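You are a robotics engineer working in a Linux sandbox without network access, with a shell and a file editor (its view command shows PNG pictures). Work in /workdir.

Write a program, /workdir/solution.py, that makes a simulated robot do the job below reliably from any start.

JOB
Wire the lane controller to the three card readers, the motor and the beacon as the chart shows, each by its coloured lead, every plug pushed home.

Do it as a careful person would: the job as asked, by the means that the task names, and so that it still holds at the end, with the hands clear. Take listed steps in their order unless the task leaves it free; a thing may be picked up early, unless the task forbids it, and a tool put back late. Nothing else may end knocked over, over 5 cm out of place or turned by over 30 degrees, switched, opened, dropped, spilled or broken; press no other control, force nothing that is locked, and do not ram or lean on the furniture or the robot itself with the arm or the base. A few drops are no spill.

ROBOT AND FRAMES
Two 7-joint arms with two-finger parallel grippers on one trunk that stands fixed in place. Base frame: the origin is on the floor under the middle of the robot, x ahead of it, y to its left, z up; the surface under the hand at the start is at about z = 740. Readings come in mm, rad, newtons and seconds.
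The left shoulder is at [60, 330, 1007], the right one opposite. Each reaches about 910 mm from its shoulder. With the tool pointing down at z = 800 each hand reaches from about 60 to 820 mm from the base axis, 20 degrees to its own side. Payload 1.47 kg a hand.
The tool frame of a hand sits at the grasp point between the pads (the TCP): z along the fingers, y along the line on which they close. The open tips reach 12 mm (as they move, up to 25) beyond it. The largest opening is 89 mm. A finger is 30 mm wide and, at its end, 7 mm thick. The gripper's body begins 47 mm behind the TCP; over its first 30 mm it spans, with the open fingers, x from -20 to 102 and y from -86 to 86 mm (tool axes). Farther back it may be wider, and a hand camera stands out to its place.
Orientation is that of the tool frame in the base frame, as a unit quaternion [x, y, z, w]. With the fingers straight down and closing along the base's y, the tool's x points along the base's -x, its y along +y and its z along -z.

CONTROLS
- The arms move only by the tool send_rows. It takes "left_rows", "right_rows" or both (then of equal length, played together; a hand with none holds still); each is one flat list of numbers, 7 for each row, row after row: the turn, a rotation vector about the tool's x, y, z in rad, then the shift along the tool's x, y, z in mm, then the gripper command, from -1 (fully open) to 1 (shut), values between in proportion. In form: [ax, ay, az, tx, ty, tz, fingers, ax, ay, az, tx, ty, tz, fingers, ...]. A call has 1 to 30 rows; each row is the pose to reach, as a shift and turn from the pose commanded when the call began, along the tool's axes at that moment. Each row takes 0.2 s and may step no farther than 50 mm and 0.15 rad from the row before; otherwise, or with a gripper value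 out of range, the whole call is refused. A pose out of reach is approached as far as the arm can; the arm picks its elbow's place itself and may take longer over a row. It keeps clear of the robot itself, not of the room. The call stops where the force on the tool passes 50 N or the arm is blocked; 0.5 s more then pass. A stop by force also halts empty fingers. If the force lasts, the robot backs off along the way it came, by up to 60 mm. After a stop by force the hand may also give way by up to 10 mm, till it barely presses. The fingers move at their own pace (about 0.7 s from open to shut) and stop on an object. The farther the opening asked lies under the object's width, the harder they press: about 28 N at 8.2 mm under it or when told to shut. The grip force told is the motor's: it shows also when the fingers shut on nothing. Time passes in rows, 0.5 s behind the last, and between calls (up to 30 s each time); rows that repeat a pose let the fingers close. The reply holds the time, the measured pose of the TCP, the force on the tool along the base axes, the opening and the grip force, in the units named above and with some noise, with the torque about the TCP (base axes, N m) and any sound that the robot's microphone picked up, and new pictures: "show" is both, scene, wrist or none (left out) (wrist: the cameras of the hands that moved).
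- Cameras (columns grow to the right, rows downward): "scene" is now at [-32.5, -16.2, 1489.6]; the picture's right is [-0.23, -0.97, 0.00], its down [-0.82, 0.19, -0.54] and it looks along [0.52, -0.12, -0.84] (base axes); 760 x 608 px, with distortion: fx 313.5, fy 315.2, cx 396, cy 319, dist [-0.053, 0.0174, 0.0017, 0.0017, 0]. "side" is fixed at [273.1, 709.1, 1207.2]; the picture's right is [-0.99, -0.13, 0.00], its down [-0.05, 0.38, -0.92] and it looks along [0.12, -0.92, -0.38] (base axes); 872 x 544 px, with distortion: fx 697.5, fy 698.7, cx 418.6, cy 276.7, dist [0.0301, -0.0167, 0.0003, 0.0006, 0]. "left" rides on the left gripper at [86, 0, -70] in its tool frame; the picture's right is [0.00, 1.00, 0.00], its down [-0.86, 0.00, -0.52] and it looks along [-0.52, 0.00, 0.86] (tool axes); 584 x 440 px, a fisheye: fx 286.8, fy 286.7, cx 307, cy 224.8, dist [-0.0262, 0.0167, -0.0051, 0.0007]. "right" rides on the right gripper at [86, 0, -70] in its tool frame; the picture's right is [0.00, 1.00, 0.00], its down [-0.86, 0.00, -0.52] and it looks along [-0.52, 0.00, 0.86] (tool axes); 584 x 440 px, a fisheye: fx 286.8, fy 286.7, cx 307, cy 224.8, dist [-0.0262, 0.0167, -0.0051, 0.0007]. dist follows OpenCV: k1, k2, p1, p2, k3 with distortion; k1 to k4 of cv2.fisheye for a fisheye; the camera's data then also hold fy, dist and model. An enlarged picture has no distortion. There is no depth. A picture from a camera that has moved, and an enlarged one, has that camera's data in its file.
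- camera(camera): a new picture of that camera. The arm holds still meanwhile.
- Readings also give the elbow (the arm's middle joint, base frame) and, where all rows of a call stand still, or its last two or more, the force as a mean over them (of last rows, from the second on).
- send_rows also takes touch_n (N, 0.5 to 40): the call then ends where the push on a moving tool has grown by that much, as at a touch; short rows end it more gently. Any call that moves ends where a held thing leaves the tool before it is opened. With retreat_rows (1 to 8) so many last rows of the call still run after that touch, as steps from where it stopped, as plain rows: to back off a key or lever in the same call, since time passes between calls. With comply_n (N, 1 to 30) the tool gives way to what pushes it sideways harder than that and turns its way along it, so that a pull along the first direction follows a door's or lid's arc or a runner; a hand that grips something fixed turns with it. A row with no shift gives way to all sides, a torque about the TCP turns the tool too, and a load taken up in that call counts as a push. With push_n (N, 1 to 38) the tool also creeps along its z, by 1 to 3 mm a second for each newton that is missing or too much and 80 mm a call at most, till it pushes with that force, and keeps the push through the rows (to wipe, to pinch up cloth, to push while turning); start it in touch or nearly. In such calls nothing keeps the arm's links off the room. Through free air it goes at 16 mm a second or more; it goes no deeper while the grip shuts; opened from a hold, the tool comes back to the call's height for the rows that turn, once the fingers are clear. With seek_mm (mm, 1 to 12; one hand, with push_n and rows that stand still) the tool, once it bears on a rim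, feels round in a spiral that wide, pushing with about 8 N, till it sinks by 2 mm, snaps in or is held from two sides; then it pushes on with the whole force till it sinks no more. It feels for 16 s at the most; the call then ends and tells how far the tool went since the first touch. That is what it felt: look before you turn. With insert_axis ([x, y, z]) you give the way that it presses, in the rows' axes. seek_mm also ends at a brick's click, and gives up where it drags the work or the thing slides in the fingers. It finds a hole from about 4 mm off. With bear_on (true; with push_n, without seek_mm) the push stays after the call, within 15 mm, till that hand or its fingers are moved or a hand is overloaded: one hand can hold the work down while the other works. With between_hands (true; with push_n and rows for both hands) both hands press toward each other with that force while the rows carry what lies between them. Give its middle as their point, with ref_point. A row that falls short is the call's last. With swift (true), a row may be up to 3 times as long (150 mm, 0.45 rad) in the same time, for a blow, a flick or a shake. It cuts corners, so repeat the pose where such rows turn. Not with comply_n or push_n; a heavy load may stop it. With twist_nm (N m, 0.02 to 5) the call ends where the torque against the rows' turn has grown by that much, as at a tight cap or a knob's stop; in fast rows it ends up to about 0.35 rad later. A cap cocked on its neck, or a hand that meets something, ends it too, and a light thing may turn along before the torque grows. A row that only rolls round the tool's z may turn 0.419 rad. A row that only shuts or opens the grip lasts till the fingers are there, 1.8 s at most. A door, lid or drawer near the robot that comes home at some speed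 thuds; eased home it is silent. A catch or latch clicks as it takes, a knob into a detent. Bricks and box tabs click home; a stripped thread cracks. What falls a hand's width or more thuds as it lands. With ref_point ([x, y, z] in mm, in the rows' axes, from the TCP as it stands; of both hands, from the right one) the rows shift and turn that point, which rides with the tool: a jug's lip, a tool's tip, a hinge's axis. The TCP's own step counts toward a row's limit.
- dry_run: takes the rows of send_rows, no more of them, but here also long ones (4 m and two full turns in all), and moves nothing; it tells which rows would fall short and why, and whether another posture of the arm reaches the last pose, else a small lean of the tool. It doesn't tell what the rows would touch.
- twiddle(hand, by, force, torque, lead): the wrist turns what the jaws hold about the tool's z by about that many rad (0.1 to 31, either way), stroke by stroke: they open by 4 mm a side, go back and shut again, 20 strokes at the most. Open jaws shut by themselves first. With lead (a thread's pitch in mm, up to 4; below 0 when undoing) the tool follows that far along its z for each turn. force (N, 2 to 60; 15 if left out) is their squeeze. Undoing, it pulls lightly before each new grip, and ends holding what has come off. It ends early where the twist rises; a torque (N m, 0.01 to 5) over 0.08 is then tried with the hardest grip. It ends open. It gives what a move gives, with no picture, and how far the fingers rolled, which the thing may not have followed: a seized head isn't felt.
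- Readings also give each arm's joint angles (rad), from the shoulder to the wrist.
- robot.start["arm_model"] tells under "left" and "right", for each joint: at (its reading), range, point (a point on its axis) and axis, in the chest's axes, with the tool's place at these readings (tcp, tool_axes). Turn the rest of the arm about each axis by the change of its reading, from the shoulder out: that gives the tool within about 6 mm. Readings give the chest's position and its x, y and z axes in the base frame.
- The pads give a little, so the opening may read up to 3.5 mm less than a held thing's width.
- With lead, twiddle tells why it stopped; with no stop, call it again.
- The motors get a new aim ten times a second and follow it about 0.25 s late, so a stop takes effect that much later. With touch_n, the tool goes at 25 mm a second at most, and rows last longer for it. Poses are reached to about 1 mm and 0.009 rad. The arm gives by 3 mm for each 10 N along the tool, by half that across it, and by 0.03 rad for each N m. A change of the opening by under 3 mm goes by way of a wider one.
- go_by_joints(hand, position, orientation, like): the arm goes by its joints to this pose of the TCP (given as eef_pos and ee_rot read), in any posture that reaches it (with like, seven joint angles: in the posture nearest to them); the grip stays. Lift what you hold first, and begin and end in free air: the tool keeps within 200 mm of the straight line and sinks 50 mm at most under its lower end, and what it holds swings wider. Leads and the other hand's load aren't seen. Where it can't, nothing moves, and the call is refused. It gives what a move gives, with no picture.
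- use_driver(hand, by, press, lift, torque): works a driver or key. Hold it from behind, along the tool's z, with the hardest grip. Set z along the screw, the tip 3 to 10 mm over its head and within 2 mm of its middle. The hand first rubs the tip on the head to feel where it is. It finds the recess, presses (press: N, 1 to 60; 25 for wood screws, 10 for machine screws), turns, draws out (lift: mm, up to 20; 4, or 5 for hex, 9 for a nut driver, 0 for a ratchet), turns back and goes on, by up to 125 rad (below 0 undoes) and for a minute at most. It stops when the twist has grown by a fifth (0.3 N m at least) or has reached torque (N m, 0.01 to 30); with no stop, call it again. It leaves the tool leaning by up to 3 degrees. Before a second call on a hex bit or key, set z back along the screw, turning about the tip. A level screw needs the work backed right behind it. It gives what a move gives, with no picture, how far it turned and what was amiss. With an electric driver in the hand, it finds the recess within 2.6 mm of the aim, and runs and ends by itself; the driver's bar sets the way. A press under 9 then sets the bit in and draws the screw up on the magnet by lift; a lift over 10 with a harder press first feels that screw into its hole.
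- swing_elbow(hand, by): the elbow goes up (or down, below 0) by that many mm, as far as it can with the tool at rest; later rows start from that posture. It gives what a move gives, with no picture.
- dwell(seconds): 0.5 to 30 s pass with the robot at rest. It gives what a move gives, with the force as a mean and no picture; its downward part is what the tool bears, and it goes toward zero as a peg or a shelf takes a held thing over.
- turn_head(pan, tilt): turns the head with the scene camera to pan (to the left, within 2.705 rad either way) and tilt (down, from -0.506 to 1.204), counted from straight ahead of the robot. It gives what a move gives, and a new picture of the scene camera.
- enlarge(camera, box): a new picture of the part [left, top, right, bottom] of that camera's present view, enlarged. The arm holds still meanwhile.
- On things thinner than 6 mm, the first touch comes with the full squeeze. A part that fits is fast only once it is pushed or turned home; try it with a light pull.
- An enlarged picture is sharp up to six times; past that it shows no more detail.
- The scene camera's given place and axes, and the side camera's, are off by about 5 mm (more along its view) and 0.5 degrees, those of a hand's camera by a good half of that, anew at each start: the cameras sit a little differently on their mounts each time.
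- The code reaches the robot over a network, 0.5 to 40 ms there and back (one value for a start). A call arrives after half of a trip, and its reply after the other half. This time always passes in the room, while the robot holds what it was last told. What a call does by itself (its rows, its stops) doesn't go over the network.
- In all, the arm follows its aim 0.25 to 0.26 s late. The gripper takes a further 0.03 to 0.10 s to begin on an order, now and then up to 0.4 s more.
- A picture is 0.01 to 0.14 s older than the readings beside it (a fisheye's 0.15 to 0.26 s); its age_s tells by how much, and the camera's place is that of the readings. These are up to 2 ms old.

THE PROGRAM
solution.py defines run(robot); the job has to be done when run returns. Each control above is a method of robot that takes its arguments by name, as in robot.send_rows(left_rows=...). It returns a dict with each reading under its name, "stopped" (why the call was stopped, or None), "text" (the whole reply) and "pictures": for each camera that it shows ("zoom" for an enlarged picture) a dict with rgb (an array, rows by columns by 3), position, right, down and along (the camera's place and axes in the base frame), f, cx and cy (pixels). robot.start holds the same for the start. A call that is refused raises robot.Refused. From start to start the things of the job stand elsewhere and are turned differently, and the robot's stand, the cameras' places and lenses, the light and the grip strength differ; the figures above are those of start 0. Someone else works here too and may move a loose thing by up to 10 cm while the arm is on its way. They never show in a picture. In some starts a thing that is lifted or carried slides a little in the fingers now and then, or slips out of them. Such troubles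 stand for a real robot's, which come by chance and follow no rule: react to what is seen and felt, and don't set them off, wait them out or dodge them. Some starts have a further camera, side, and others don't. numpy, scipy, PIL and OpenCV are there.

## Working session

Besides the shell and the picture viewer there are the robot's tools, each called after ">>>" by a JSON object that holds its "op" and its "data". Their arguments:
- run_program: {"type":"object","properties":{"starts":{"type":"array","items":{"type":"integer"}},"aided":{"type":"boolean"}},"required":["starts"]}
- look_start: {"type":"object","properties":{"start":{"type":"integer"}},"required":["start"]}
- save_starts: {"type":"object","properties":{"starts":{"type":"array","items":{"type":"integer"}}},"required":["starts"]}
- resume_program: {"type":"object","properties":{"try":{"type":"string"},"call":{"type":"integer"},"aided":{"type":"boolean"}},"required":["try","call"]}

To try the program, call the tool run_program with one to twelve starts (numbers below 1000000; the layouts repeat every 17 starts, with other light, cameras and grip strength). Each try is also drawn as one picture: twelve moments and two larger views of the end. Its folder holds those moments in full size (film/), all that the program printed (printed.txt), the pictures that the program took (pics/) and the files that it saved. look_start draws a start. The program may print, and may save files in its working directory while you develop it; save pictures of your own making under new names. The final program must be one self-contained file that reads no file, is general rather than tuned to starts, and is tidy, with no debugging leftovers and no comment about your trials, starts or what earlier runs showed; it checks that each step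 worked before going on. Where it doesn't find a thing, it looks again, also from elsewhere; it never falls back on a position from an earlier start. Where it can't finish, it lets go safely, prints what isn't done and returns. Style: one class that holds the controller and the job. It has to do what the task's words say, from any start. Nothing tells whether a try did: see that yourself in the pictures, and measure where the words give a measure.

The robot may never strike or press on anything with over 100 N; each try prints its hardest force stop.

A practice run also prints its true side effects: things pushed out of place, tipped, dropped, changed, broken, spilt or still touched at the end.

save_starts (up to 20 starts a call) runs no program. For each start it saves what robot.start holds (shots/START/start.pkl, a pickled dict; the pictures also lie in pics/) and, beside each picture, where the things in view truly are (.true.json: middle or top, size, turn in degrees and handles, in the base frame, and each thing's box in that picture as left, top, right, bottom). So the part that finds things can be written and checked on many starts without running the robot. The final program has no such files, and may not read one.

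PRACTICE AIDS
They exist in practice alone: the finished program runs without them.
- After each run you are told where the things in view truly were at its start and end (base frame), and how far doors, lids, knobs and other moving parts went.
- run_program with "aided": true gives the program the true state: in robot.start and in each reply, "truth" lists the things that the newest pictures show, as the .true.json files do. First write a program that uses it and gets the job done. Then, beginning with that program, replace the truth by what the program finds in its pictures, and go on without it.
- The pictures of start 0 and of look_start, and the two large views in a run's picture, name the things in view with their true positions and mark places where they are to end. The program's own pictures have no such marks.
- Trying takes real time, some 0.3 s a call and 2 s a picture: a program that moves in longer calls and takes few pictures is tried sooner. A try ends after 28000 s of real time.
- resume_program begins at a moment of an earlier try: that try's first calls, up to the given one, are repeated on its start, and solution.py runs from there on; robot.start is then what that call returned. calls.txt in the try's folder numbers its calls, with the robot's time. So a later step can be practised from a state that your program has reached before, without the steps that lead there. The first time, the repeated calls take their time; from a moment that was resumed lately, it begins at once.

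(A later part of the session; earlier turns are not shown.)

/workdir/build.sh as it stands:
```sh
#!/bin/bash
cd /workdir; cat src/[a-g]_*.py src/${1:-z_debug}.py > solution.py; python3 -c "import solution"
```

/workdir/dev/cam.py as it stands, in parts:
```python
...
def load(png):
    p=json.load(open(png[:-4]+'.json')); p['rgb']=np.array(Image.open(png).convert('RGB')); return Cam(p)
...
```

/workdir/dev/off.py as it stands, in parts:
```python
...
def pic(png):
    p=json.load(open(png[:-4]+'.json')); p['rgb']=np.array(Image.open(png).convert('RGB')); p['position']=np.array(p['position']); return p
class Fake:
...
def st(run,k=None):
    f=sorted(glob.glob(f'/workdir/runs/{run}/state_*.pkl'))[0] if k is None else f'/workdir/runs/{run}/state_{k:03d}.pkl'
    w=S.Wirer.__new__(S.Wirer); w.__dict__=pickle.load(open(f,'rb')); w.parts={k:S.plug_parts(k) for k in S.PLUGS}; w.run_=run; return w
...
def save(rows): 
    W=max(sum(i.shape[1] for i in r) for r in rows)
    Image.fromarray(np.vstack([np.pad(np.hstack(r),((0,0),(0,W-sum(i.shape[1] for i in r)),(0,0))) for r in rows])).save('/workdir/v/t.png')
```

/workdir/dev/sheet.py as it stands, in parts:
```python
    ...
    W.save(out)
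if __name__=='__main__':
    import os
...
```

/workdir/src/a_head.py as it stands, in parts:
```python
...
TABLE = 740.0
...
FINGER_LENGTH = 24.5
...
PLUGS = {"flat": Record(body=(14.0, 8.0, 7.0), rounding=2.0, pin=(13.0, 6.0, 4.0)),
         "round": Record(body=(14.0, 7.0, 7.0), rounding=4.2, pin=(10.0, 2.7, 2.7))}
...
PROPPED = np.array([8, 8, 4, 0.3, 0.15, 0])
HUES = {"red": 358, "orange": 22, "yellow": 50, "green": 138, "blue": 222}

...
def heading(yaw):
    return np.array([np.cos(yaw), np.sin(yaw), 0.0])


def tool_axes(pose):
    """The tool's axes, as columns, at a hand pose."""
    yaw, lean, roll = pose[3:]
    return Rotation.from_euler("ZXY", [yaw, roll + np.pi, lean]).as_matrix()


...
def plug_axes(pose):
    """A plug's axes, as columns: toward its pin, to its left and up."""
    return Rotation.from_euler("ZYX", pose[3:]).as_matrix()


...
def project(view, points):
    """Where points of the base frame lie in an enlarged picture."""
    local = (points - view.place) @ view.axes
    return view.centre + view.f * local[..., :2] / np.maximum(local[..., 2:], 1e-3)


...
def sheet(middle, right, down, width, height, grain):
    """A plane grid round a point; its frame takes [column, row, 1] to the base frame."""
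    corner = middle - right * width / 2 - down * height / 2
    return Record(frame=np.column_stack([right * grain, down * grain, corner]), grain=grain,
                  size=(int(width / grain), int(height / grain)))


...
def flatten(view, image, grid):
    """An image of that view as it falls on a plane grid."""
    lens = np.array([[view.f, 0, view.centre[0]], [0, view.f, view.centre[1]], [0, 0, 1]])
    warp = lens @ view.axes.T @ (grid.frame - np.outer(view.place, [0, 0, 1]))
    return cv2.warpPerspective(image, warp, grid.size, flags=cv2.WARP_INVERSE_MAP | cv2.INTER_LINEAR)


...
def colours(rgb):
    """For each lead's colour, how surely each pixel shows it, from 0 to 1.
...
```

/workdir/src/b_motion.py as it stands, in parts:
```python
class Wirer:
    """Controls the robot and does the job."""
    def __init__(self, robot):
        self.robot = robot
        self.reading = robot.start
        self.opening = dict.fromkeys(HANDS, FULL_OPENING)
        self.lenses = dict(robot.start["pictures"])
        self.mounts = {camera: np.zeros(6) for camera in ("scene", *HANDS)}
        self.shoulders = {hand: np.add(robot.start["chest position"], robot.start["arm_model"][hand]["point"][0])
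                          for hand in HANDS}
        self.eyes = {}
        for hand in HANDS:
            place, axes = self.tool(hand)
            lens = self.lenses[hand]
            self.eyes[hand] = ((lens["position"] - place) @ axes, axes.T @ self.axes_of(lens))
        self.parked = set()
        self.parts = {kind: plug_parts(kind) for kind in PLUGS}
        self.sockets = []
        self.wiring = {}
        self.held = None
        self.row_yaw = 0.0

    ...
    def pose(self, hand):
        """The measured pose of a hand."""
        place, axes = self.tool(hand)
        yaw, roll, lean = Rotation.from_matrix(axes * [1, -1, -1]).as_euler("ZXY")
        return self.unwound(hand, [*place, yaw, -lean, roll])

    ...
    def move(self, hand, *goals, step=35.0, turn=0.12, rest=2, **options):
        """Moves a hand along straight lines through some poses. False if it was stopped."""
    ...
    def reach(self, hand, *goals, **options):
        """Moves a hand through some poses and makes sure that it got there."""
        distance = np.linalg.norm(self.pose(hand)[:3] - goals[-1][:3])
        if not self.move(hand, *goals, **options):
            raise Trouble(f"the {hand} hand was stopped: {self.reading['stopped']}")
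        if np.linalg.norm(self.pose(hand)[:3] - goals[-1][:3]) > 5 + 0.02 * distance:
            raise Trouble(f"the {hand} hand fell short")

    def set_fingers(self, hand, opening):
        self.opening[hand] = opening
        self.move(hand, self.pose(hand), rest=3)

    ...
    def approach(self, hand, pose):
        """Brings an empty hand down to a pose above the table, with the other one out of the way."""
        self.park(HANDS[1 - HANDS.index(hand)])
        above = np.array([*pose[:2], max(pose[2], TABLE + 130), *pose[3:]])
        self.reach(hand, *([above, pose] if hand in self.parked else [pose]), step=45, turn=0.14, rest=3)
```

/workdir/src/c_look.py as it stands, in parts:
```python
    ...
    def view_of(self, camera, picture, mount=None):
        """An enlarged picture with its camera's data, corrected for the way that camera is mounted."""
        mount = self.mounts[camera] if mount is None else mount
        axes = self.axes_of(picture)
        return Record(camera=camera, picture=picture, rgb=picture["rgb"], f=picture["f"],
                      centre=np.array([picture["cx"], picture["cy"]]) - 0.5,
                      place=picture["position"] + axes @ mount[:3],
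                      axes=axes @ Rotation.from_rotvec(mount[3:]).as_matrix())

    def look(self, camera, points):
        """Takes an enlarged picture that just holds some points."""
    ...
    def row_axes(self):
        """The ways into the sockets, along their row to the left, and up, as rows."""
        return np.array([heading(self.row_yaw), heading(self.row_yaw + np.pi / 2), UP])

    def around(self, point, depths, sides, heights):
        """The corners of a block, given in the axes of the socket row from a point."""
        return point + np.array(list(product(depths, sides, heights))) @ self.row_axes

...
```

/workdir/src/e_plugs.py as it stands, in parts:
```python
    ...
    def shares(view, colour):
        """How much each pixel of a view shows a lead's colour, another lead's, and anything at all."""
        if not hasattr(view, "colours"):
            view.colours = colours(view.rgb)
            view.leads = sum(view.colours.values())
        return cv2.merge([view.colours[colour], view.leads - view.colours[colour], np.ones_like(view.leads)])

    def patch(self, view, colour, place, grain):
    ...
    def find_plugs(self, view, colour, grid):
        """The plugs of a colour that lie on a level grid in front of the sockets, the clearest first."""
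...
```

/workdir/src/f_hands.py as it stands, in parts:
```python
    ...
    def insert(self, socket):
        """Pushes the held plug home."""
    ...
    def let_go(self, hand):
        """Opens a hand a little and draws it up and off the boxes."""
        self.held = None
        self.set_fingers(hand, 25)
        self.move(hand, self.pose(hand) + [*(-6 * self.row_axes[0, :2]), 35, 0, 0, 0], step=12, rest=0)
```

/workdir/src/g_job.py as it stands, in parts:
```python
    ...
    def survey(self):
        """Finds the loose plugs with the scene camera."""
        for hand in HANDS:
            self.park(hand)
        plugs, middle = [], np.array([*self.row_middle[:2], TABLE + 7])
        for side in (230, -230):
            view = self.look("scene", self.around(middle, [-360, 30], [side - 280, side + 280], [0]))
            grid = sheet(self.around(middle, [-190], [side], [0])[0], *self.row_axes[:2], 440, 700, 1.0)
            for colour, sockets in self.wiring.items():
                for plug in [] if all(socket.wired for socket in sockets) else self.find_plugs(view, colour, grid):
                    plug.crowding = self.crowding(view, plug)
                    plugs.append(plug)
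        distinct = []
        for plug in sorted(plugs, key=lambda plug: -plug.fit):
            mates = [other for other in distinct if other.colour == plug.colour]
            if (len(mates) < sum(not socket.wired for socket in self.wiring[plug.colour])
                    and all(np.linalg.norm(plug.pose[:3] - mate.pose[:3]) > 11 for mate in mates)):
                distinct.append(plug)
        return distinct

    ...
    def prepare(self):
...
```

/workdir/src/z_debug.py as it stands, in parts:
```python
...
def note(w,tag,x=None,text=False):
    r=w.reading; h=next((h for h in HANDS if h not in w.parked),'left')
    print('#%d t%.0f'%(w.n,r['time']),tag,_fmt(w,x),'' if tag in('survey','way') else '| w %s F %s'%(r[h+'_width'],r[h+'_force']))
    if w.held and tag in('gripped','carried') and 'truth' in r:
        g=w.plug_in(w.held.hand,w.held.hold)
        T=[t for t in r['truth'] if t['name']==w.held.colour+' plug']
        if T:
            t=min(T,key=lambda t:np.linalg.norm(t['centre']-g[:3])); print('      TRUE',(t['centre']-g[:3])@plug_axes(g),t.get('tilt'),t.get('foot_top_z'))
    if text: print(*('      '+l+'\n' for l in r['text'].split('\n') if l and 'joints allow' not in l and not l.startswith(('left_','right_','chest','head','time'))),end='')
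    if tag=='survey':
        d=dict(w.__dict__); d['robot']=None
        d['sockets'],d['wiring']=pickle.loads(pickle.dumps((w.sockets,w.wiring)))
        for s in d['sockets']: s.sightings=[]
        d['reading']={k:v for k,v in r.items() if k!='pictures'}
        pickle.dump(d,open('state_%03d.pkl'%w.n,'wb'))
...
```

View /workdir/v/t.png

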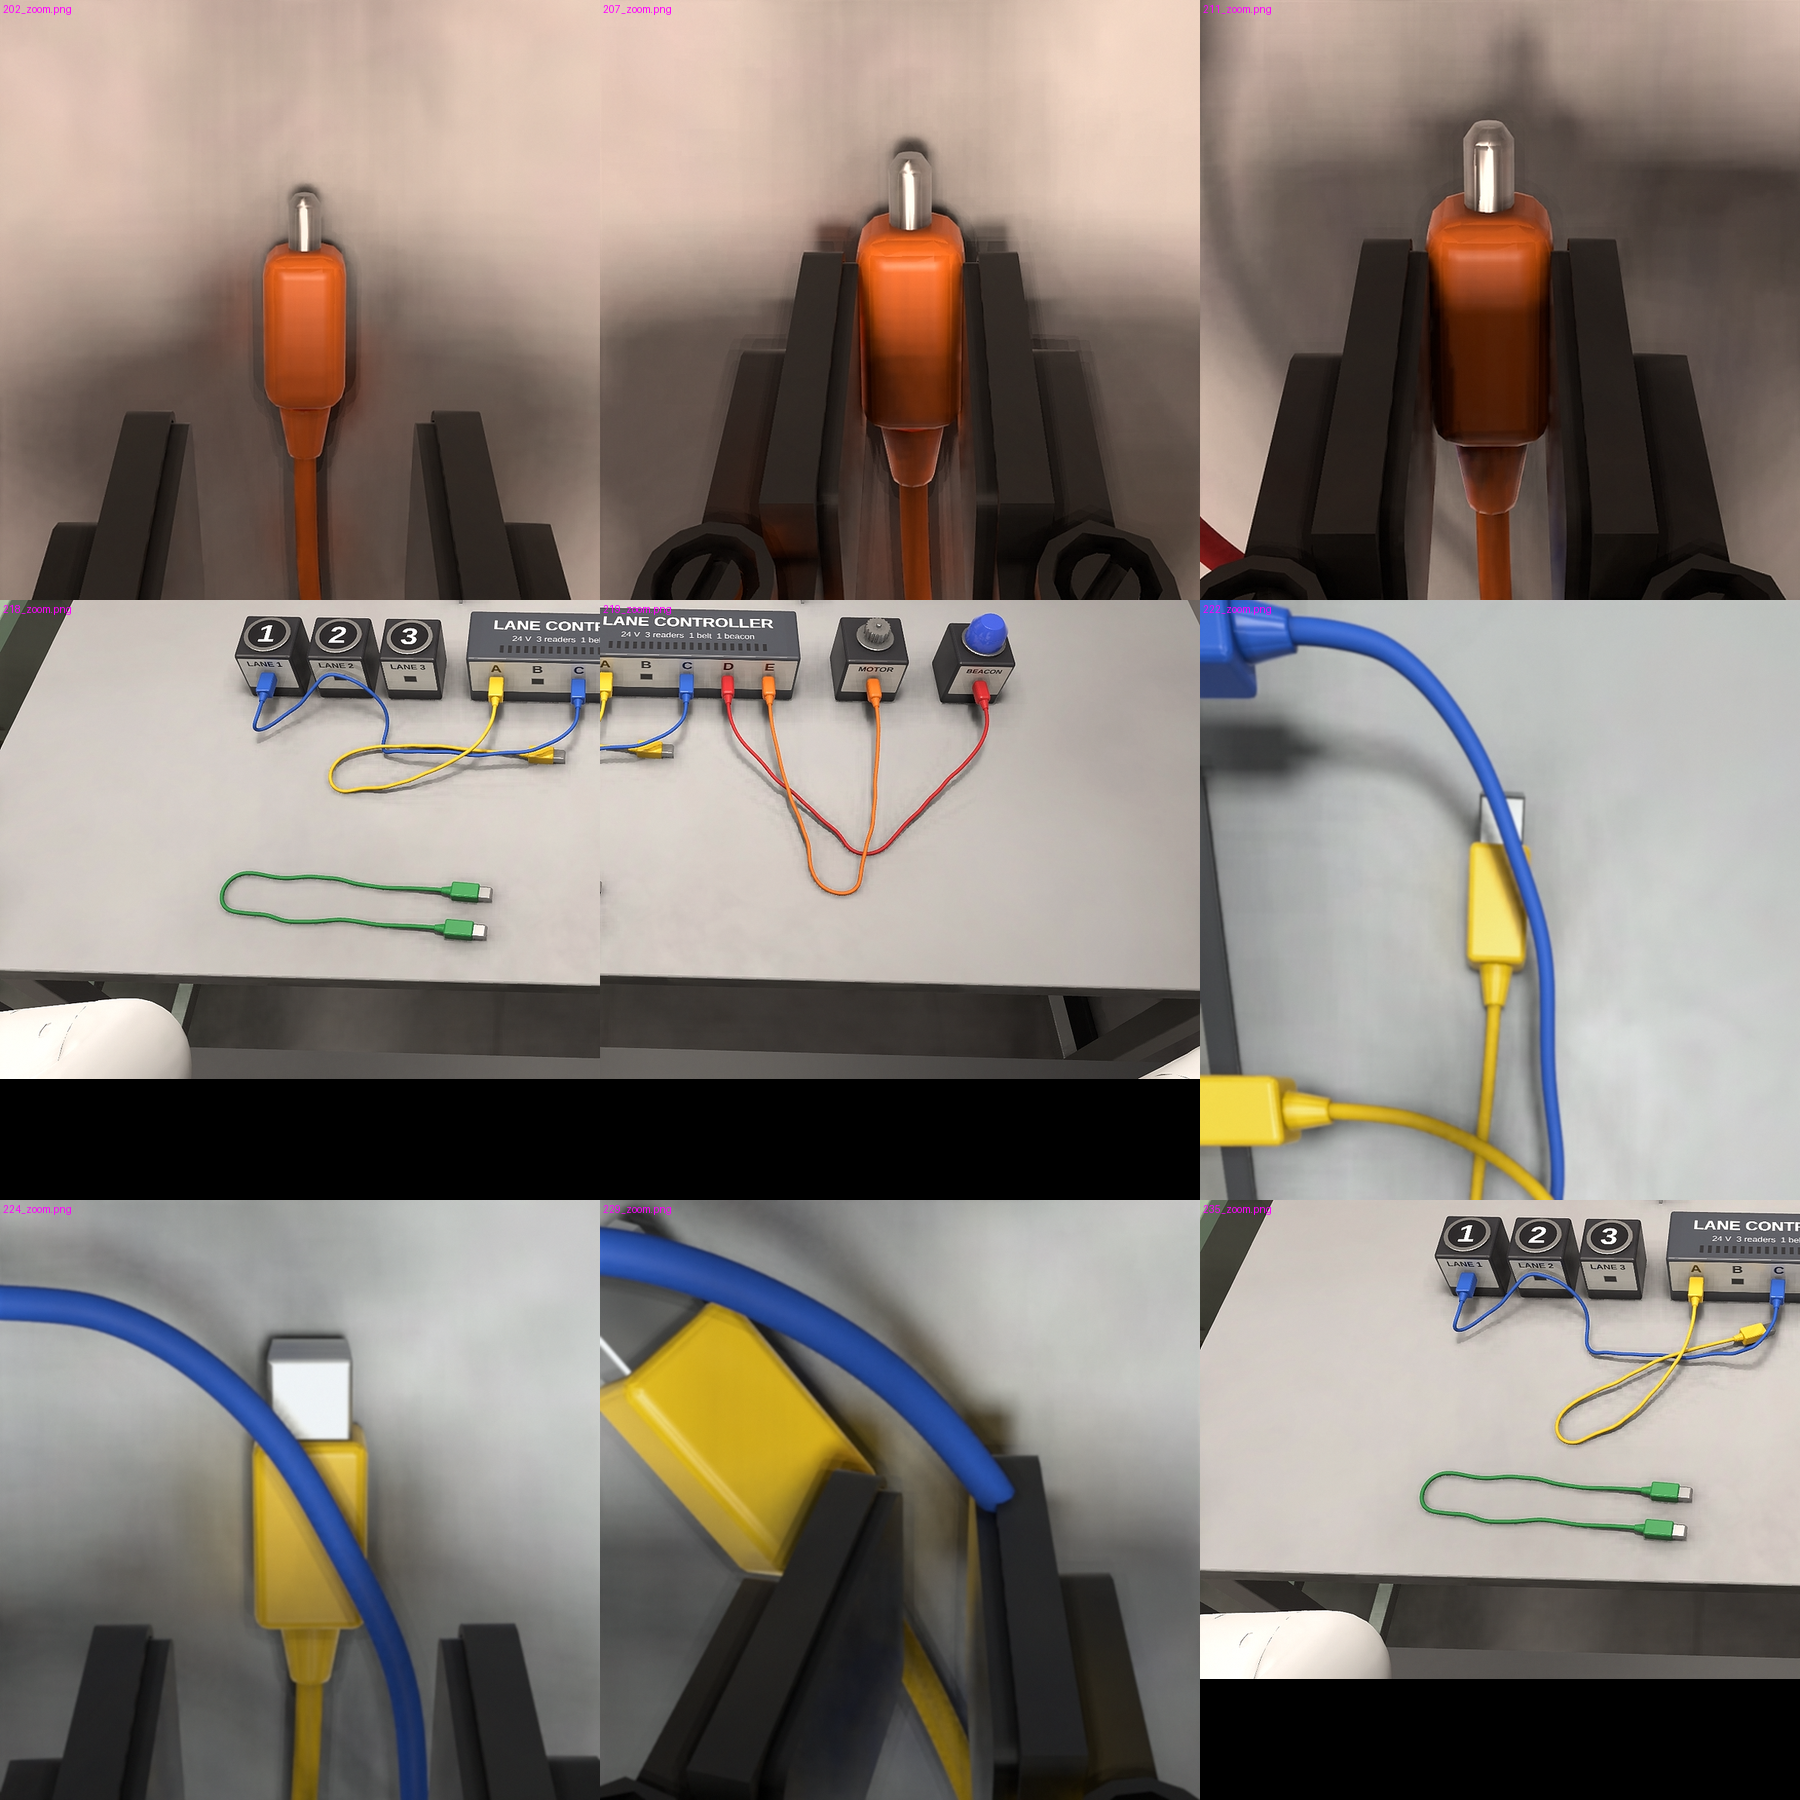

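```bash
cd /workdir && cat > dev/t_top.py <<'E'
import sys; sys.path.insert(0,'dev')
from off import *
# top views from the unmarked saved scene pictures
ims=[]
for n in [int(a) for a in sys.argv[1:]]:
    st_=pickle.load(open(f'shots/{n}/start.pkl','rb')); p=st_['pictures']['scene']
    T=json.load(open(f'shots/{n}/pics/000_scene.true.json'))['things']
    R=np.array([p['right'],p['down'],p['along']]); K=np.array([[p['f'],0,p['cx']],[0,p.get('fy',p['f']),p['cy']],[0,0,1]])
    g=1.5; xs=np.arange(780,200,-g); ys=np.arange(480,-480,-g)
    P=np.stack([*np.meshgrid(xs,ys,indexing='ij'),np.full((len(xs),len(ys)),743.)],-1).reshape(-1,3)
    uv,_=cv2.projectPoints((P-p['position'])@R.T,np.zeros(3),np.zeros(3),K,np.array(p['dist'],float))
    uv=uv.reshape(len(xs),len(ys),2).astype(np.float32)
    im=cv2.remap(p['rgb'],uv[...,0],uv[...,1],cv2.INTER_CUBIC)
    cv2.putText(im,str(n),(5,25),0,0.9,(255,0,255),2); ims.append(im)
save([ims[i:i+3] for i in range(0,len(ims),3)])
E
rm -f v/t.png; python3 dev/t_top.py 0 1 2 4 6 9 10 11 12 13 14 15
```

```text
(no output)
```

View /workdir/v/t.png

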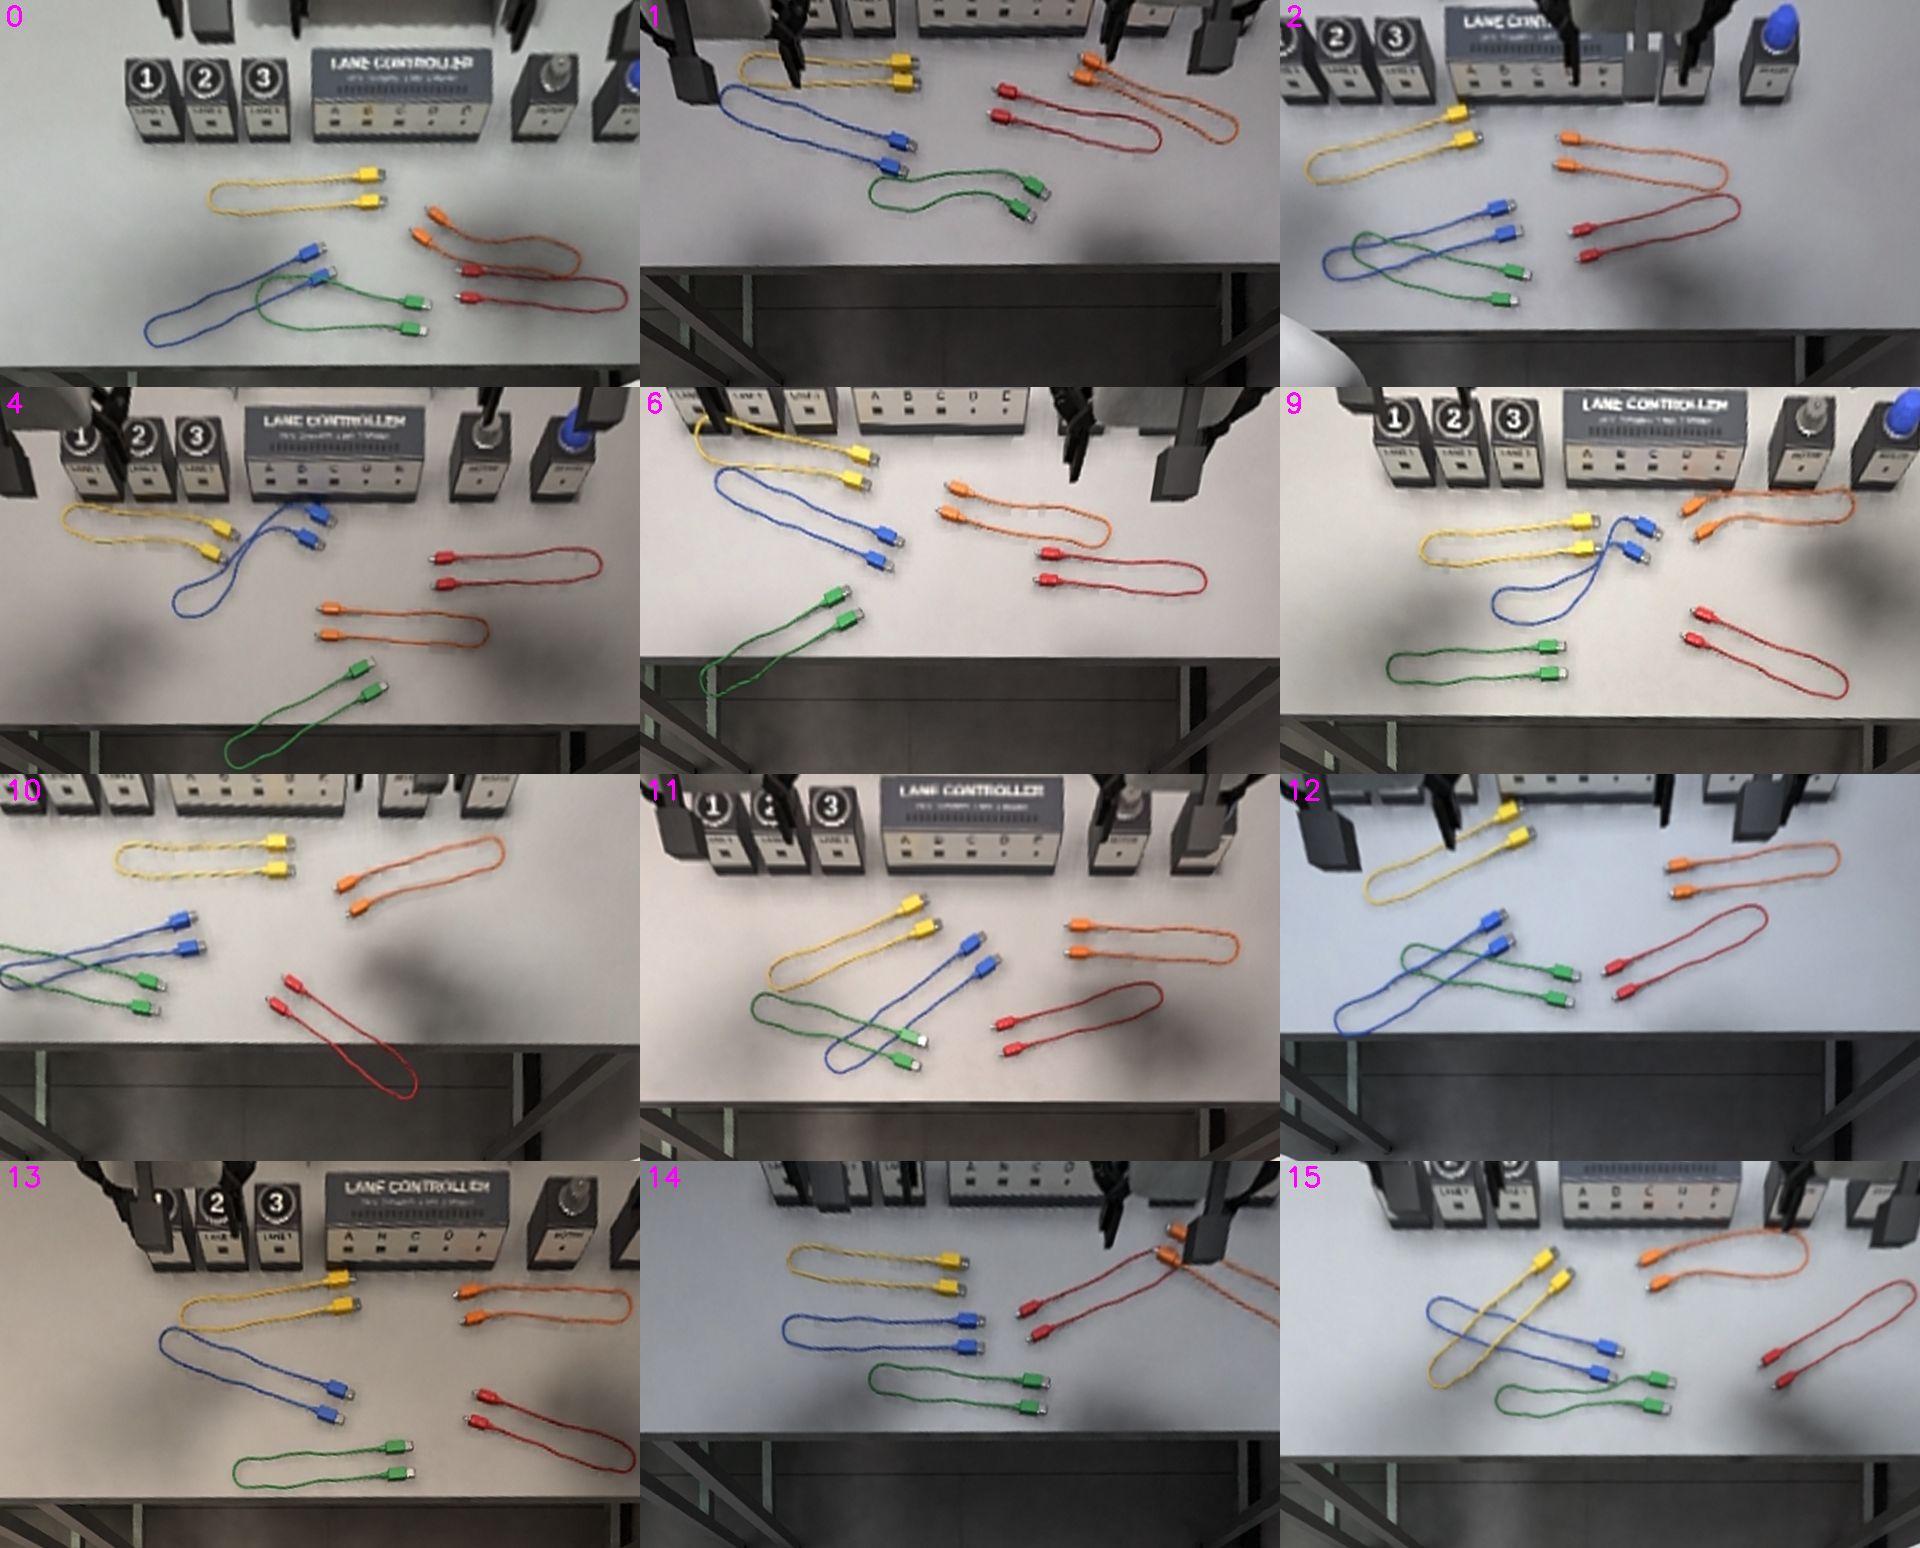

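```bash
cd /workdir && python3 - <<'E'
import re
s=open('src/e_plugs.py').read()
s=s.replace('''        if not hasattr(view, "colours"):
            view.colours = colours(view.rgb)
            view.leads = sum(view.colours.values())
        return cv2.merge([view.colours[colour], view.leads - view.colours[colour], np.ones_like(view.leads)])
''','''        if not view.shares:
            each = colours(view.rgb)
            leads = sum(each.values())
            view.shares = {name: cv2.merge([own, leads - own, np.ones_like(own)]) for name, own in each.items()}
        return view.shares[colour]

    def sample(self, views, colour, points):
        """How much any of some views shows a lead's colour, and that of other leads, at a table of points."""
        seen = np.max([cv2.remap(self.shares(view, colour), project(view, points).astype(np.float32), None,
                                 cv2.INTER_LINEAR) for view in views], axis=0)
        return seen[..., 0], seen[..., 1]
''')
s+='''    def trace(self, views, plug):
        """Follows a lead from the tail of a plug, by the arcs that fit it best; gives places and headings."""
        bends, steps = np.linspace(-0.08, 0.08, 21)[:, None], np.arange(1, 21)
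        place, yaw = plug.pose[:3] - plug_axes(plug.pose)[:, 0] * (PLUGS[plug.kind].body[0] + 10), plug.pose[3] + np.pi
        place[2], course = TABLE + 3, []
        while len(course) * TRACE_STEP < 330:
            yaws = (yaw + np.linspace(-0.3, 0.3, 7)[:, None, None] + bends * steps).reshape(-1, len(steps))
            arcs = place + np.cumsum(heading(yaws), axis=1)
            sides = [self.sample(views, plug.colour, arcs + shift * heading(yaws + np.pi / 2)) for shift in (-1.5, 0, 1.5)]
            own, other = np.mean(sides, axis=(0, 3))
            best = np.argmax(own + 0.5 * other - 0.15 * np.abs(yaws - yaw).mean(axis=1))
            if own[best] + other[best] < 0.4 or own[best] < 0.05:
                break
            place, yaw = arcs[best, TRACE_STEP - 1], yaws[best, TRACE_STEP - 1]
            course.append([*place, yaw])
        return np.reshape(course, (-1, 4))

'''
open('src/e_plugs.py','w').write(s)
s=open('src/c_look.py').read()
s=s.replace('''rgb=picture["rgb"], f=picture["f"],''','''rgb=picture["rgb"], shares={}, f=picture["f"],''')
open('src/c_look.py','w').write(s)
s=open('src/a_head.py').read()
s=s.replace('''    return np.array([np.cos(yaw), np.sin(yaw), 0.0])''','''    return np.stack([np.cos(yaw), np.sin(yaw), np.zeros_like(yaw)], axis=-1)''')
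s=s.replace('''HUES = {''','''TRACE_STEP = 6
HUES = {''')
open('src/a_head.py','w').write(s)
E
./build.sh; cat > dev/t_trace.py <<'E'
import sys; sys.path.insert(0,'dev')
from off import *
import os
def surveys(run):
    """yields (w, views) for each survey in a run"""
    calls=[l.split() for l in open(f'runs/{run}/calls.txt') if l[0].isdigit()]
    pics=sorted(glob.glob(f'runs/{run}/pics/*_zoom.png'))
    en=[int(c[0]) for c in calls if c[3]=='enlarge']
    assert len(en)==len(pics),(len(en),len(pics))
    P=dict(zip(en,pics))
    for f in sorted(glob.glob(f'runs/{run}/state_*.pkl')):
        k=int(f[-7:-4]); w=st(run,k)
        yield k,w,[w.view_of('scene',pic(P[j])) for j in (k-1,k)]
def top(w,views,g=1.3):
    mid=np.array([*w.row_middle[:2],743.])-170*w.row_axes[0]
    grid=S.sheet(mid,-w.row_axes[1],-w.row_axes[0],1000,400,g)
    a,b=[S.flatten(v,v.rgb,grid) for v in views]
    im=np.where(a.any(2,keepdims=True),a,b)
    inv=np.linalg.pinv(grid.frame[:,:2])
    return np.ascontiguousarray(im),lambda p:((np.array(p)[...,:3]-grid.frame[:,2])@inv.T)
def plugs_of(w,views):
    out=[]
    for side,v in zip((230,-230),views):
        grid=S.sheet(w.around(np.array([*w.row_middle[:2],747.]),[-190],[side],[0])[0],*w.row_axes[:2],440,700,1.0)
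        for c,s in w.wiring.items():
            if not all(x.wired for x in s): out+=w.find_plugs(v,c,grid)
    return out
if __name__=='__main__':
    ims=[]
    for a in sys.argv[1:]:
        run,idx=a.split(':')
        for i,(k,w,views) in enumerate(surveys(run)):
            if str(i) not in idx.split(','): continue
            im,px=top(w,views)
            for p in plugs_of(w,views):
                t=w.trace(views,p)
                for q in px(t): cv2.circle(im,tuple(np.round(q).astype(int)),1,(255,0,255) if len(t)>50 else (0,0,0),-1)
            cv2.putText(im,f'{run} {k}',(5,20),0,0.6,(255,0,255),1); ims.append(im)
    save([ims[i:i+2] for i in range(0,len(ims),2)])
E
rm -f v/t.png; time python3 dev/t_trace.py 012_start8:0,3,7,9 012_start3:0,3,6,9 012_start7:0,4
```

```text
real	0m42.740s
user	0m40.145s
sys	0m2.084s
```

View /workdir/v/t.png

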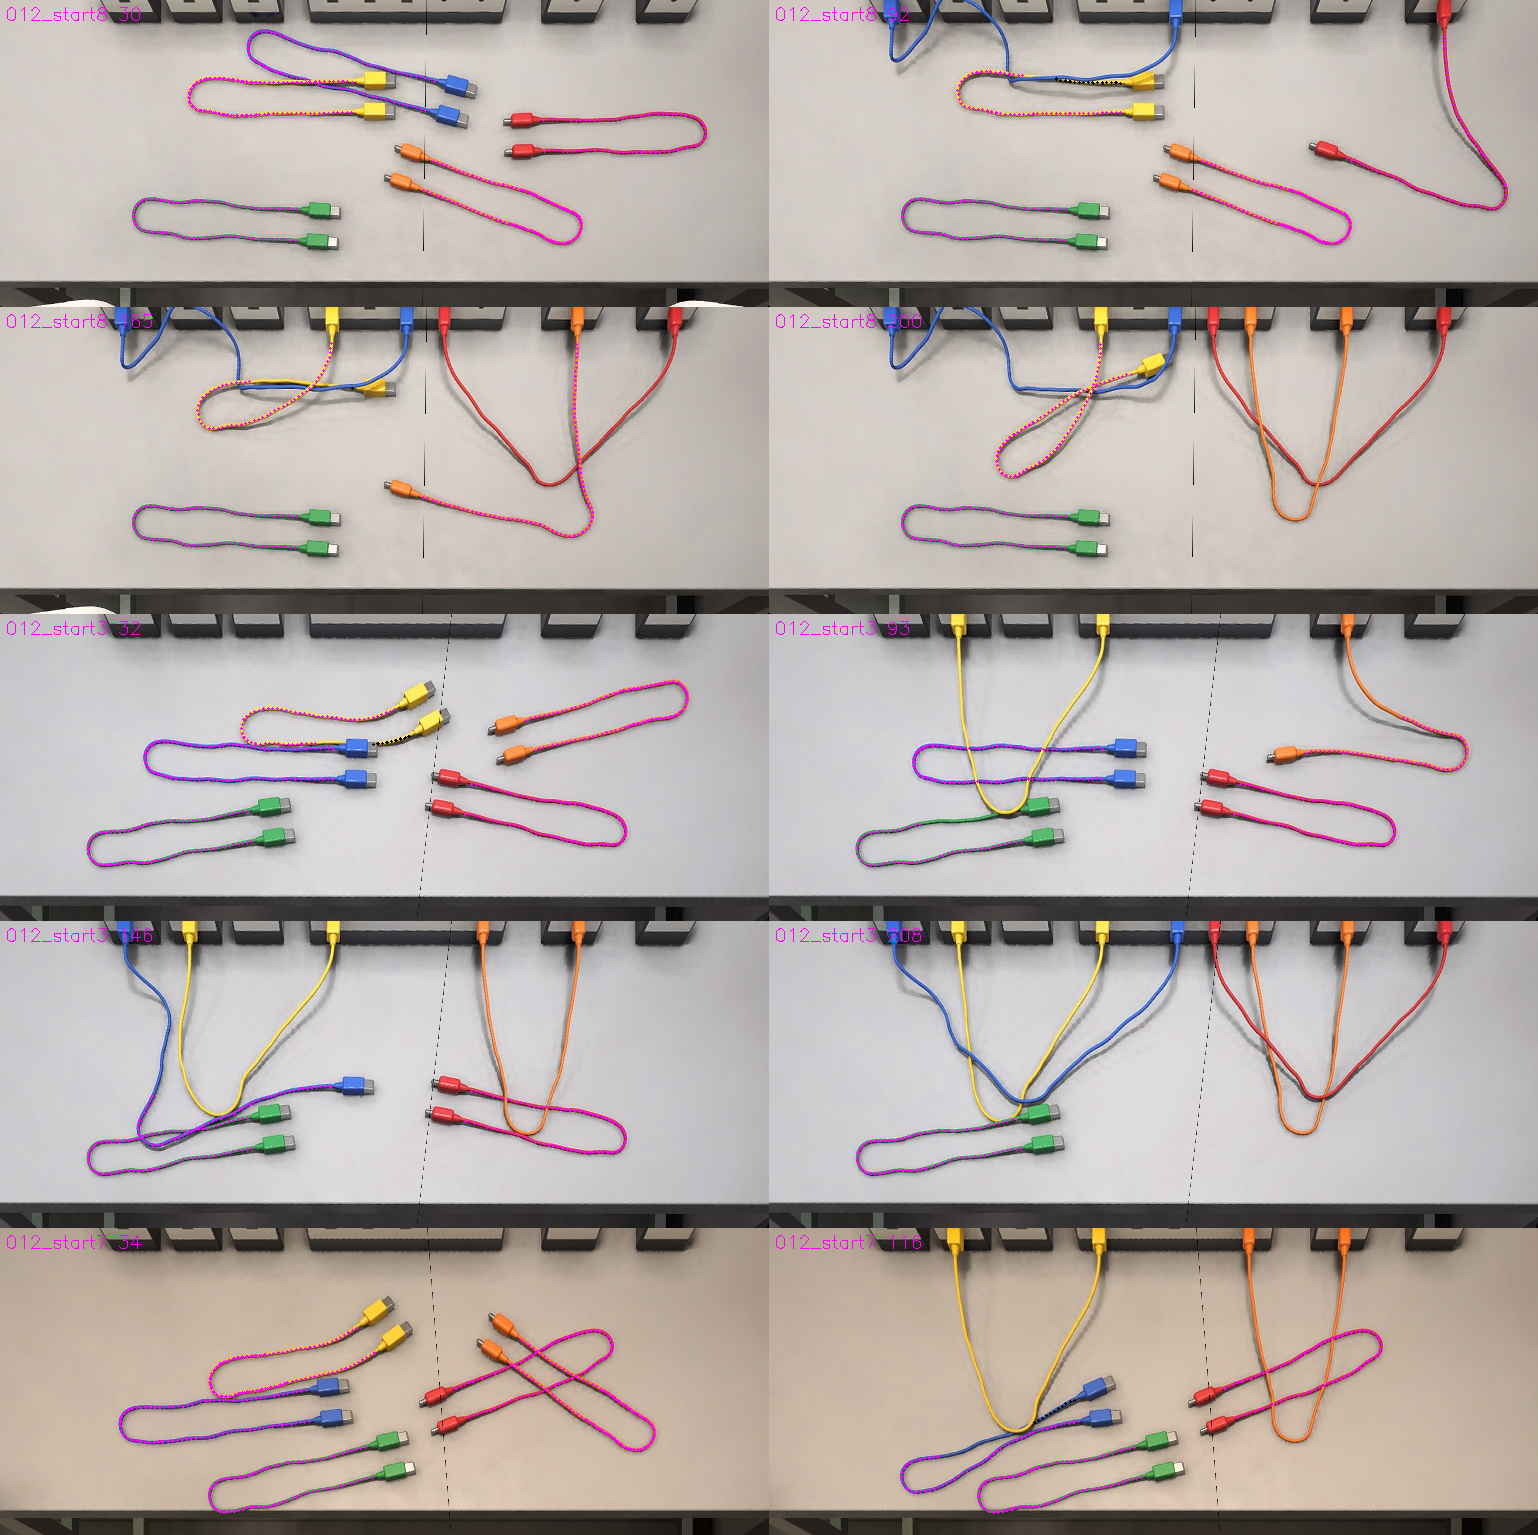

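```bash
cd /workdir && python3 - <<'E'
s=open('src/e_plugs.py').read()
s=s[:s.index('    def trace(')]+'''    def trace(self, views, plug):
        """Follows a lead from the tail of a plug, also under other leads; gives rows of x, y, z and heading."""
        tail = plug.pose[:3] - heading(plug.pose[3]) * (PLUGS[plug.kind].body[0] + 10)
        courses, scores = np.array([[[*tail[:2], TABLE + 3, plug.pose[3] + np.pi]]]), np.zeros(1)
        turns = np.linspace(-0.48, 0.48, 13)
        for _ in range(TRACE_LENGTH // TRACE_STEP):
            yaws = courses[:, -1, 3:] + turns
            places = courses[:, -1:, :3] + TRACE_STEP * heading(yaws)
            own, other = np.mean([self.sample(views, plug.colour, places + shift * heading(yaws + np.pi / 2))
                                  for shift in (-1.5, 0, 1.5)], axis=0)
            gains = np.ravel(scores[:, None] + own + 0.4 * other - 2 * turns ** 2)
            ends, order = np.dstack([places, yaws]).reshape(-1, 4), np.argsort(-gains)
            _, distinct = np.unique(np.round(ends[order] / [2, 2, 1, 0.2]), axis=0, return_index=True)
            kept = order[np.sort(distinct)[:300]]
            courses, scores = np.hstack([courses[kept // len(turns)], ends[kept, None]]), gains[kept]
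        return courses[0, 1:]

'''
open('src/e_plugs.py','w').write(s)
s=open('src/a_head.py').read()
s=s.replace('TRACE_STEP = 6\n','TRACE_STEP = 6\nTRACE_LENGTH = 330\n')
open('src/a_head.py','w').write(s)
E
./build.sh; rm -f v/t.png; time python3 dev/t_trace.py 012_start8:3,7 012_start3:0,3,9 012_start7:4; cat src/z_exp.py
```

```text
np.set_printoptions(precision=2,suppress=True,linewidth=220)
def run(robot):
    w=Wirer(robot)
    def say(h):
        r=w.reading; print(r['time'],w.pose(h),r[h+'_joint angles'],[l for l in r['text'].split('\n') if l and not l.startswith(('left_','right_','chest','head','time'))])
    for h in HANDS: w.park(h); say(h)
    h='left'
    for p,kw in (([563,106,831,-1.59,.26,0],dict(step=45,turn=.14)),([578,16,831,-1.06,.26,0],dict(step=45,turn=.14)),([578,16,831,-1.06,.26,0],dict(step=30,turn=.1))):
        p=np.array(p); print(p)
        w.move(h,p+[0,0,40,0,0,0],p,rest=3,**kw); say(h)
        w.move(h,p); say(h)
        w.park(h); say(h)
real	0m40.107s
user	0m37.462s
sys	0m2.797s
```

View /workdir/v/t.png

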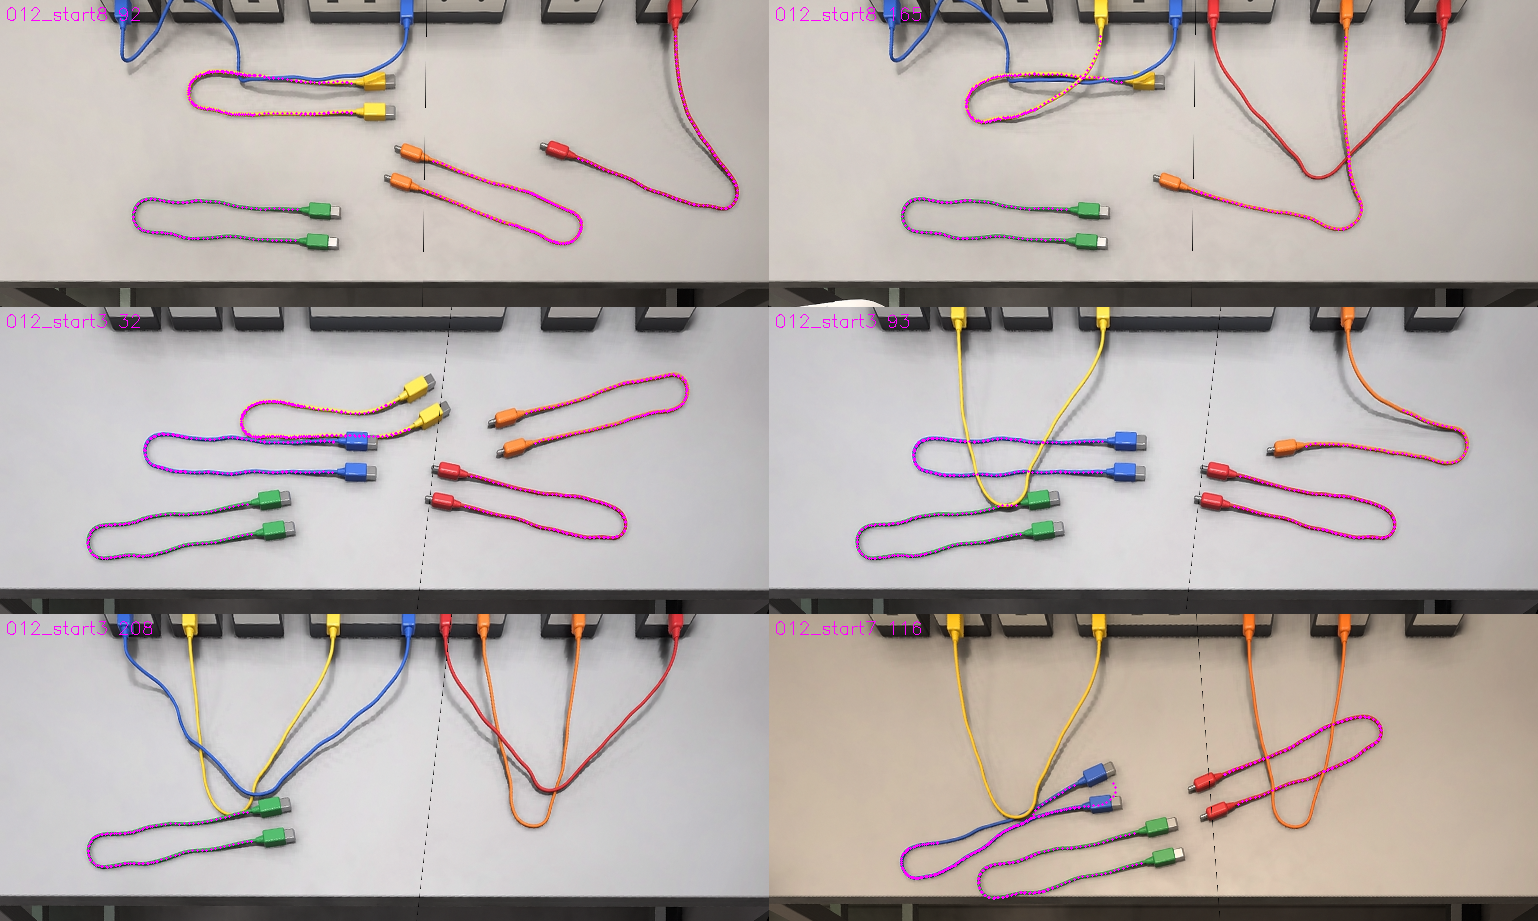

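```bash
cd /workdir && sed -i 's/own + 0.4 \* other - 2/own + 0.6 * other - 2/' src/e_plugs.py && python3 - <<'E'
s=open('src/g_job.py').read()
s=s.replace('''        plugs, middle = [], np.array([*self.row_middle[:2], TABLE + 7])
''','''        plugs, middle, self.overview = [], np.array([*self.row_middle[:2], TABLE + 7]), []
''').replace('''            grid = sheet(self.around(middle, [-190]''','''            self.overview.append(view)
            grid = sheet(self.around(middle, [-190]''')
open('src/g_job.py','w').write(s)
d=open('src/z_debug.py').read()
d=d.replace("d['robot']=None","d['robot']=d['overview']=None")
open('src/z_debug.py','w').write(d)
open('src/z_exp.py','w').write(d[:d.index('def run(')]+'''
def run(robot):
    w=Wirer(robot); w.prepare(); h='left'
    def say(t): r=w.reading; print('   ',t,w.pose(h)[:3],'w',r[h+'_width'],'ff',r[h+'_finger_force'],'F',r[h+'_force'])
    for k,(lean,off,gap) in enumerate(((0,0,0.8),(0.26,0,0.8),(0.55,0,0.8),(0.55,0.75,0.8),(0.3,0.45,0.8),(0,0,1.6),(0.55,0.75,0.0))):
        plug=max((p for p in w.survey() if p.colour=='green'),key=lambda p:p.pose[0]); w.note('plug',plug)
        c=w.trace(w.overview,plug)[8]; print(lean,off,gap,c)
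        pose=np.array([0,0,0,c[3]+np.pi+off,lean,0]); A=tool_axes(pose)
        x=-12*min(1,lean/0.25)
        pose[:3]=c[:3]-A@[x,0,FINGER_LENGTH]; pose[2]=TABLE+gap+FINGER_LENGTH*np.cos(lean)+15*np.sin(lean)
        w.opening[h]=20
        w.approach(h,pose+[0,0,60,0,0,0]); w.reach(h,pose+[0,0,10,0,0,0],rest=1)
        w.move(h,pose,step=3,touch_n=4); say('down'); w.move(h,pose); say('down')
        w.set_fingers(h,0); say('shut'); w.look(h,w.around(c[:3],[-35,35],[-35,35],[0]))
        w.move(h,pose+[0,0,15,0,0,0],step=8); say('up')
        q=pose+[*(heading(c[3])*25*(-1)**k)[:2],15,0,0,0]
        w.move(h,q,step=8); say('pulled'); w.look(h,w.around(c[:3]+q[:3]-pose[:3],[-35,35],[-35,35],[0]))
        w.move(h,q-[0,0,12,0,0,0],step=8); w.let_go(h)
    w.note('plug',max((p for p in w.survey() if p.colour=='green'),key=lambda p:p.pose[0]))
''')
E
./build.sh z_exp
```

```text
(no output)
```

>>> {"op": "run_program", "data": {"starts": [13], "aided": true}}

```text
start 13: the program crashed; ended at 23 s after 16 calls; force stops 0; side effects: none; picture: runs/013_start13/film.png
truly, at the start (base frame, mm): yellow lead middle [560.0, 117.0, 743.0]; yellow plug middle [560.0, -23.0, 747.0], turned -172.0 degrees; yellow plug middle [599.0, -17.0, 747.0], turned -172.0 degrees; green lead middle [321.0, 36.0, 743.0]; green plug middle [311.0, -103.0, 747.0], turned -176.0 degrees; green plug middle [351.0, -100.0, 747.0], turned -176.0 degrees; blue lead middle [472.0, 138.0, 743.0]; blue plug middle [398.0, 0.0, 747.0], turned 159.0 degrees; blue plug middle [436.0, -14.0, 747.0], turned 159.0 degrees; red lead middle [362.0, -356.0, 743.0]; red plug middle [387.0, -221.0, 747.0], turned -19.0 degrees; red plug middle [425.0, -234.0, 747.0], turned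 -19.0 degrees; orange lead middle [566.0, -346.0, 743.0]; orange plug middle [541.0, -216.0, 747.0], turned 12.0 degrees; orange plug middle [580.0, -207.0, 747.0], turned 12.0 degrees
truly, at the end (base frame, mm): yellow lead middle [560.0, 117.0, 743.0]; yellow plug middle [560.0, -23.0, 747.0], turned -172.0 degrees; yellow plug middle [599.0, -17.0, 747.0], turned -172.0 degrees; green lead middle [321.0, 36.0, 743.0]; green plug middle [311.0, -103.0, 747.0], turned -176.0 degrees; green plug middle [351.0, -100.0, 747.0], turned -176.0 degrees; blue lead middle [472.0, 138.0, 743.0]; blue plug middle [398.0, 0.0, 747.0], turned 159.0 degrees; blue plug middle [436.0, -14.0, 747.0], turned 159.0 degrees; red lead middle [362.0, -356.0, 743.0]; red plug middle [387.0, -221.0, 747.0], turned -19.0 degrees; red plug middle [425.0, -234.0, 747.0], turned -19.0 degrees; orange lead middle [566.0, -346.0, 743.0]; orange plug middle [541.0, -216.0, 747.0], turned 12.0 degrees; orange plug middle [580.0, -207.0, 747.0], turned 12.0 degrees
Traceback (most recent call last):
  File "solution.py", line 841, in run
    w=Wirer(robot); w.prepare(); h='left'
                    ~~~~~~~~~^^
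  File "solution.py", line 788, in prepare
    self.measure_sockets()
    ~~~~~~~~~~~~~~~~~~~~^^
  File "solution.py", line 452, in measure_sockets
    self.sight_sockets(hand, aim, SIDE[hand] * yaw, lean, slope, distance)
    ~~~~~~~~~~~~~~~~~~^^^^^^^^^^^^^^^^^^^^^^^^^^^^^^^^^^^^^^^^^^^^^^^^^^^^
  File "solution.py", line 414, in sight_sockets
    self.approach(hand, pose)
    ~~~~~~~~~~~~~^^^^^^^^^^^^
  File "solution.py", line 287, in approach
    self.reach(hand, *([above, pose] if hand in self.parked else [pose]), step=45, turn=0.14, rest=3)
    ~~~~~~~~~~^^^^^^^^^^^^^^^^^^^^^^^^^^^^^^^^^^^^^^^^^^^^^^^^^^^^^^^^^^^^^^^^^^^^^^^^^^^^^^^^^^^^^^^
  File "solution.py", line 262, in reach
    raise Trouble(f"the {hand} hand fell short")
<run_path>.Trouble: the left hand fell short
```

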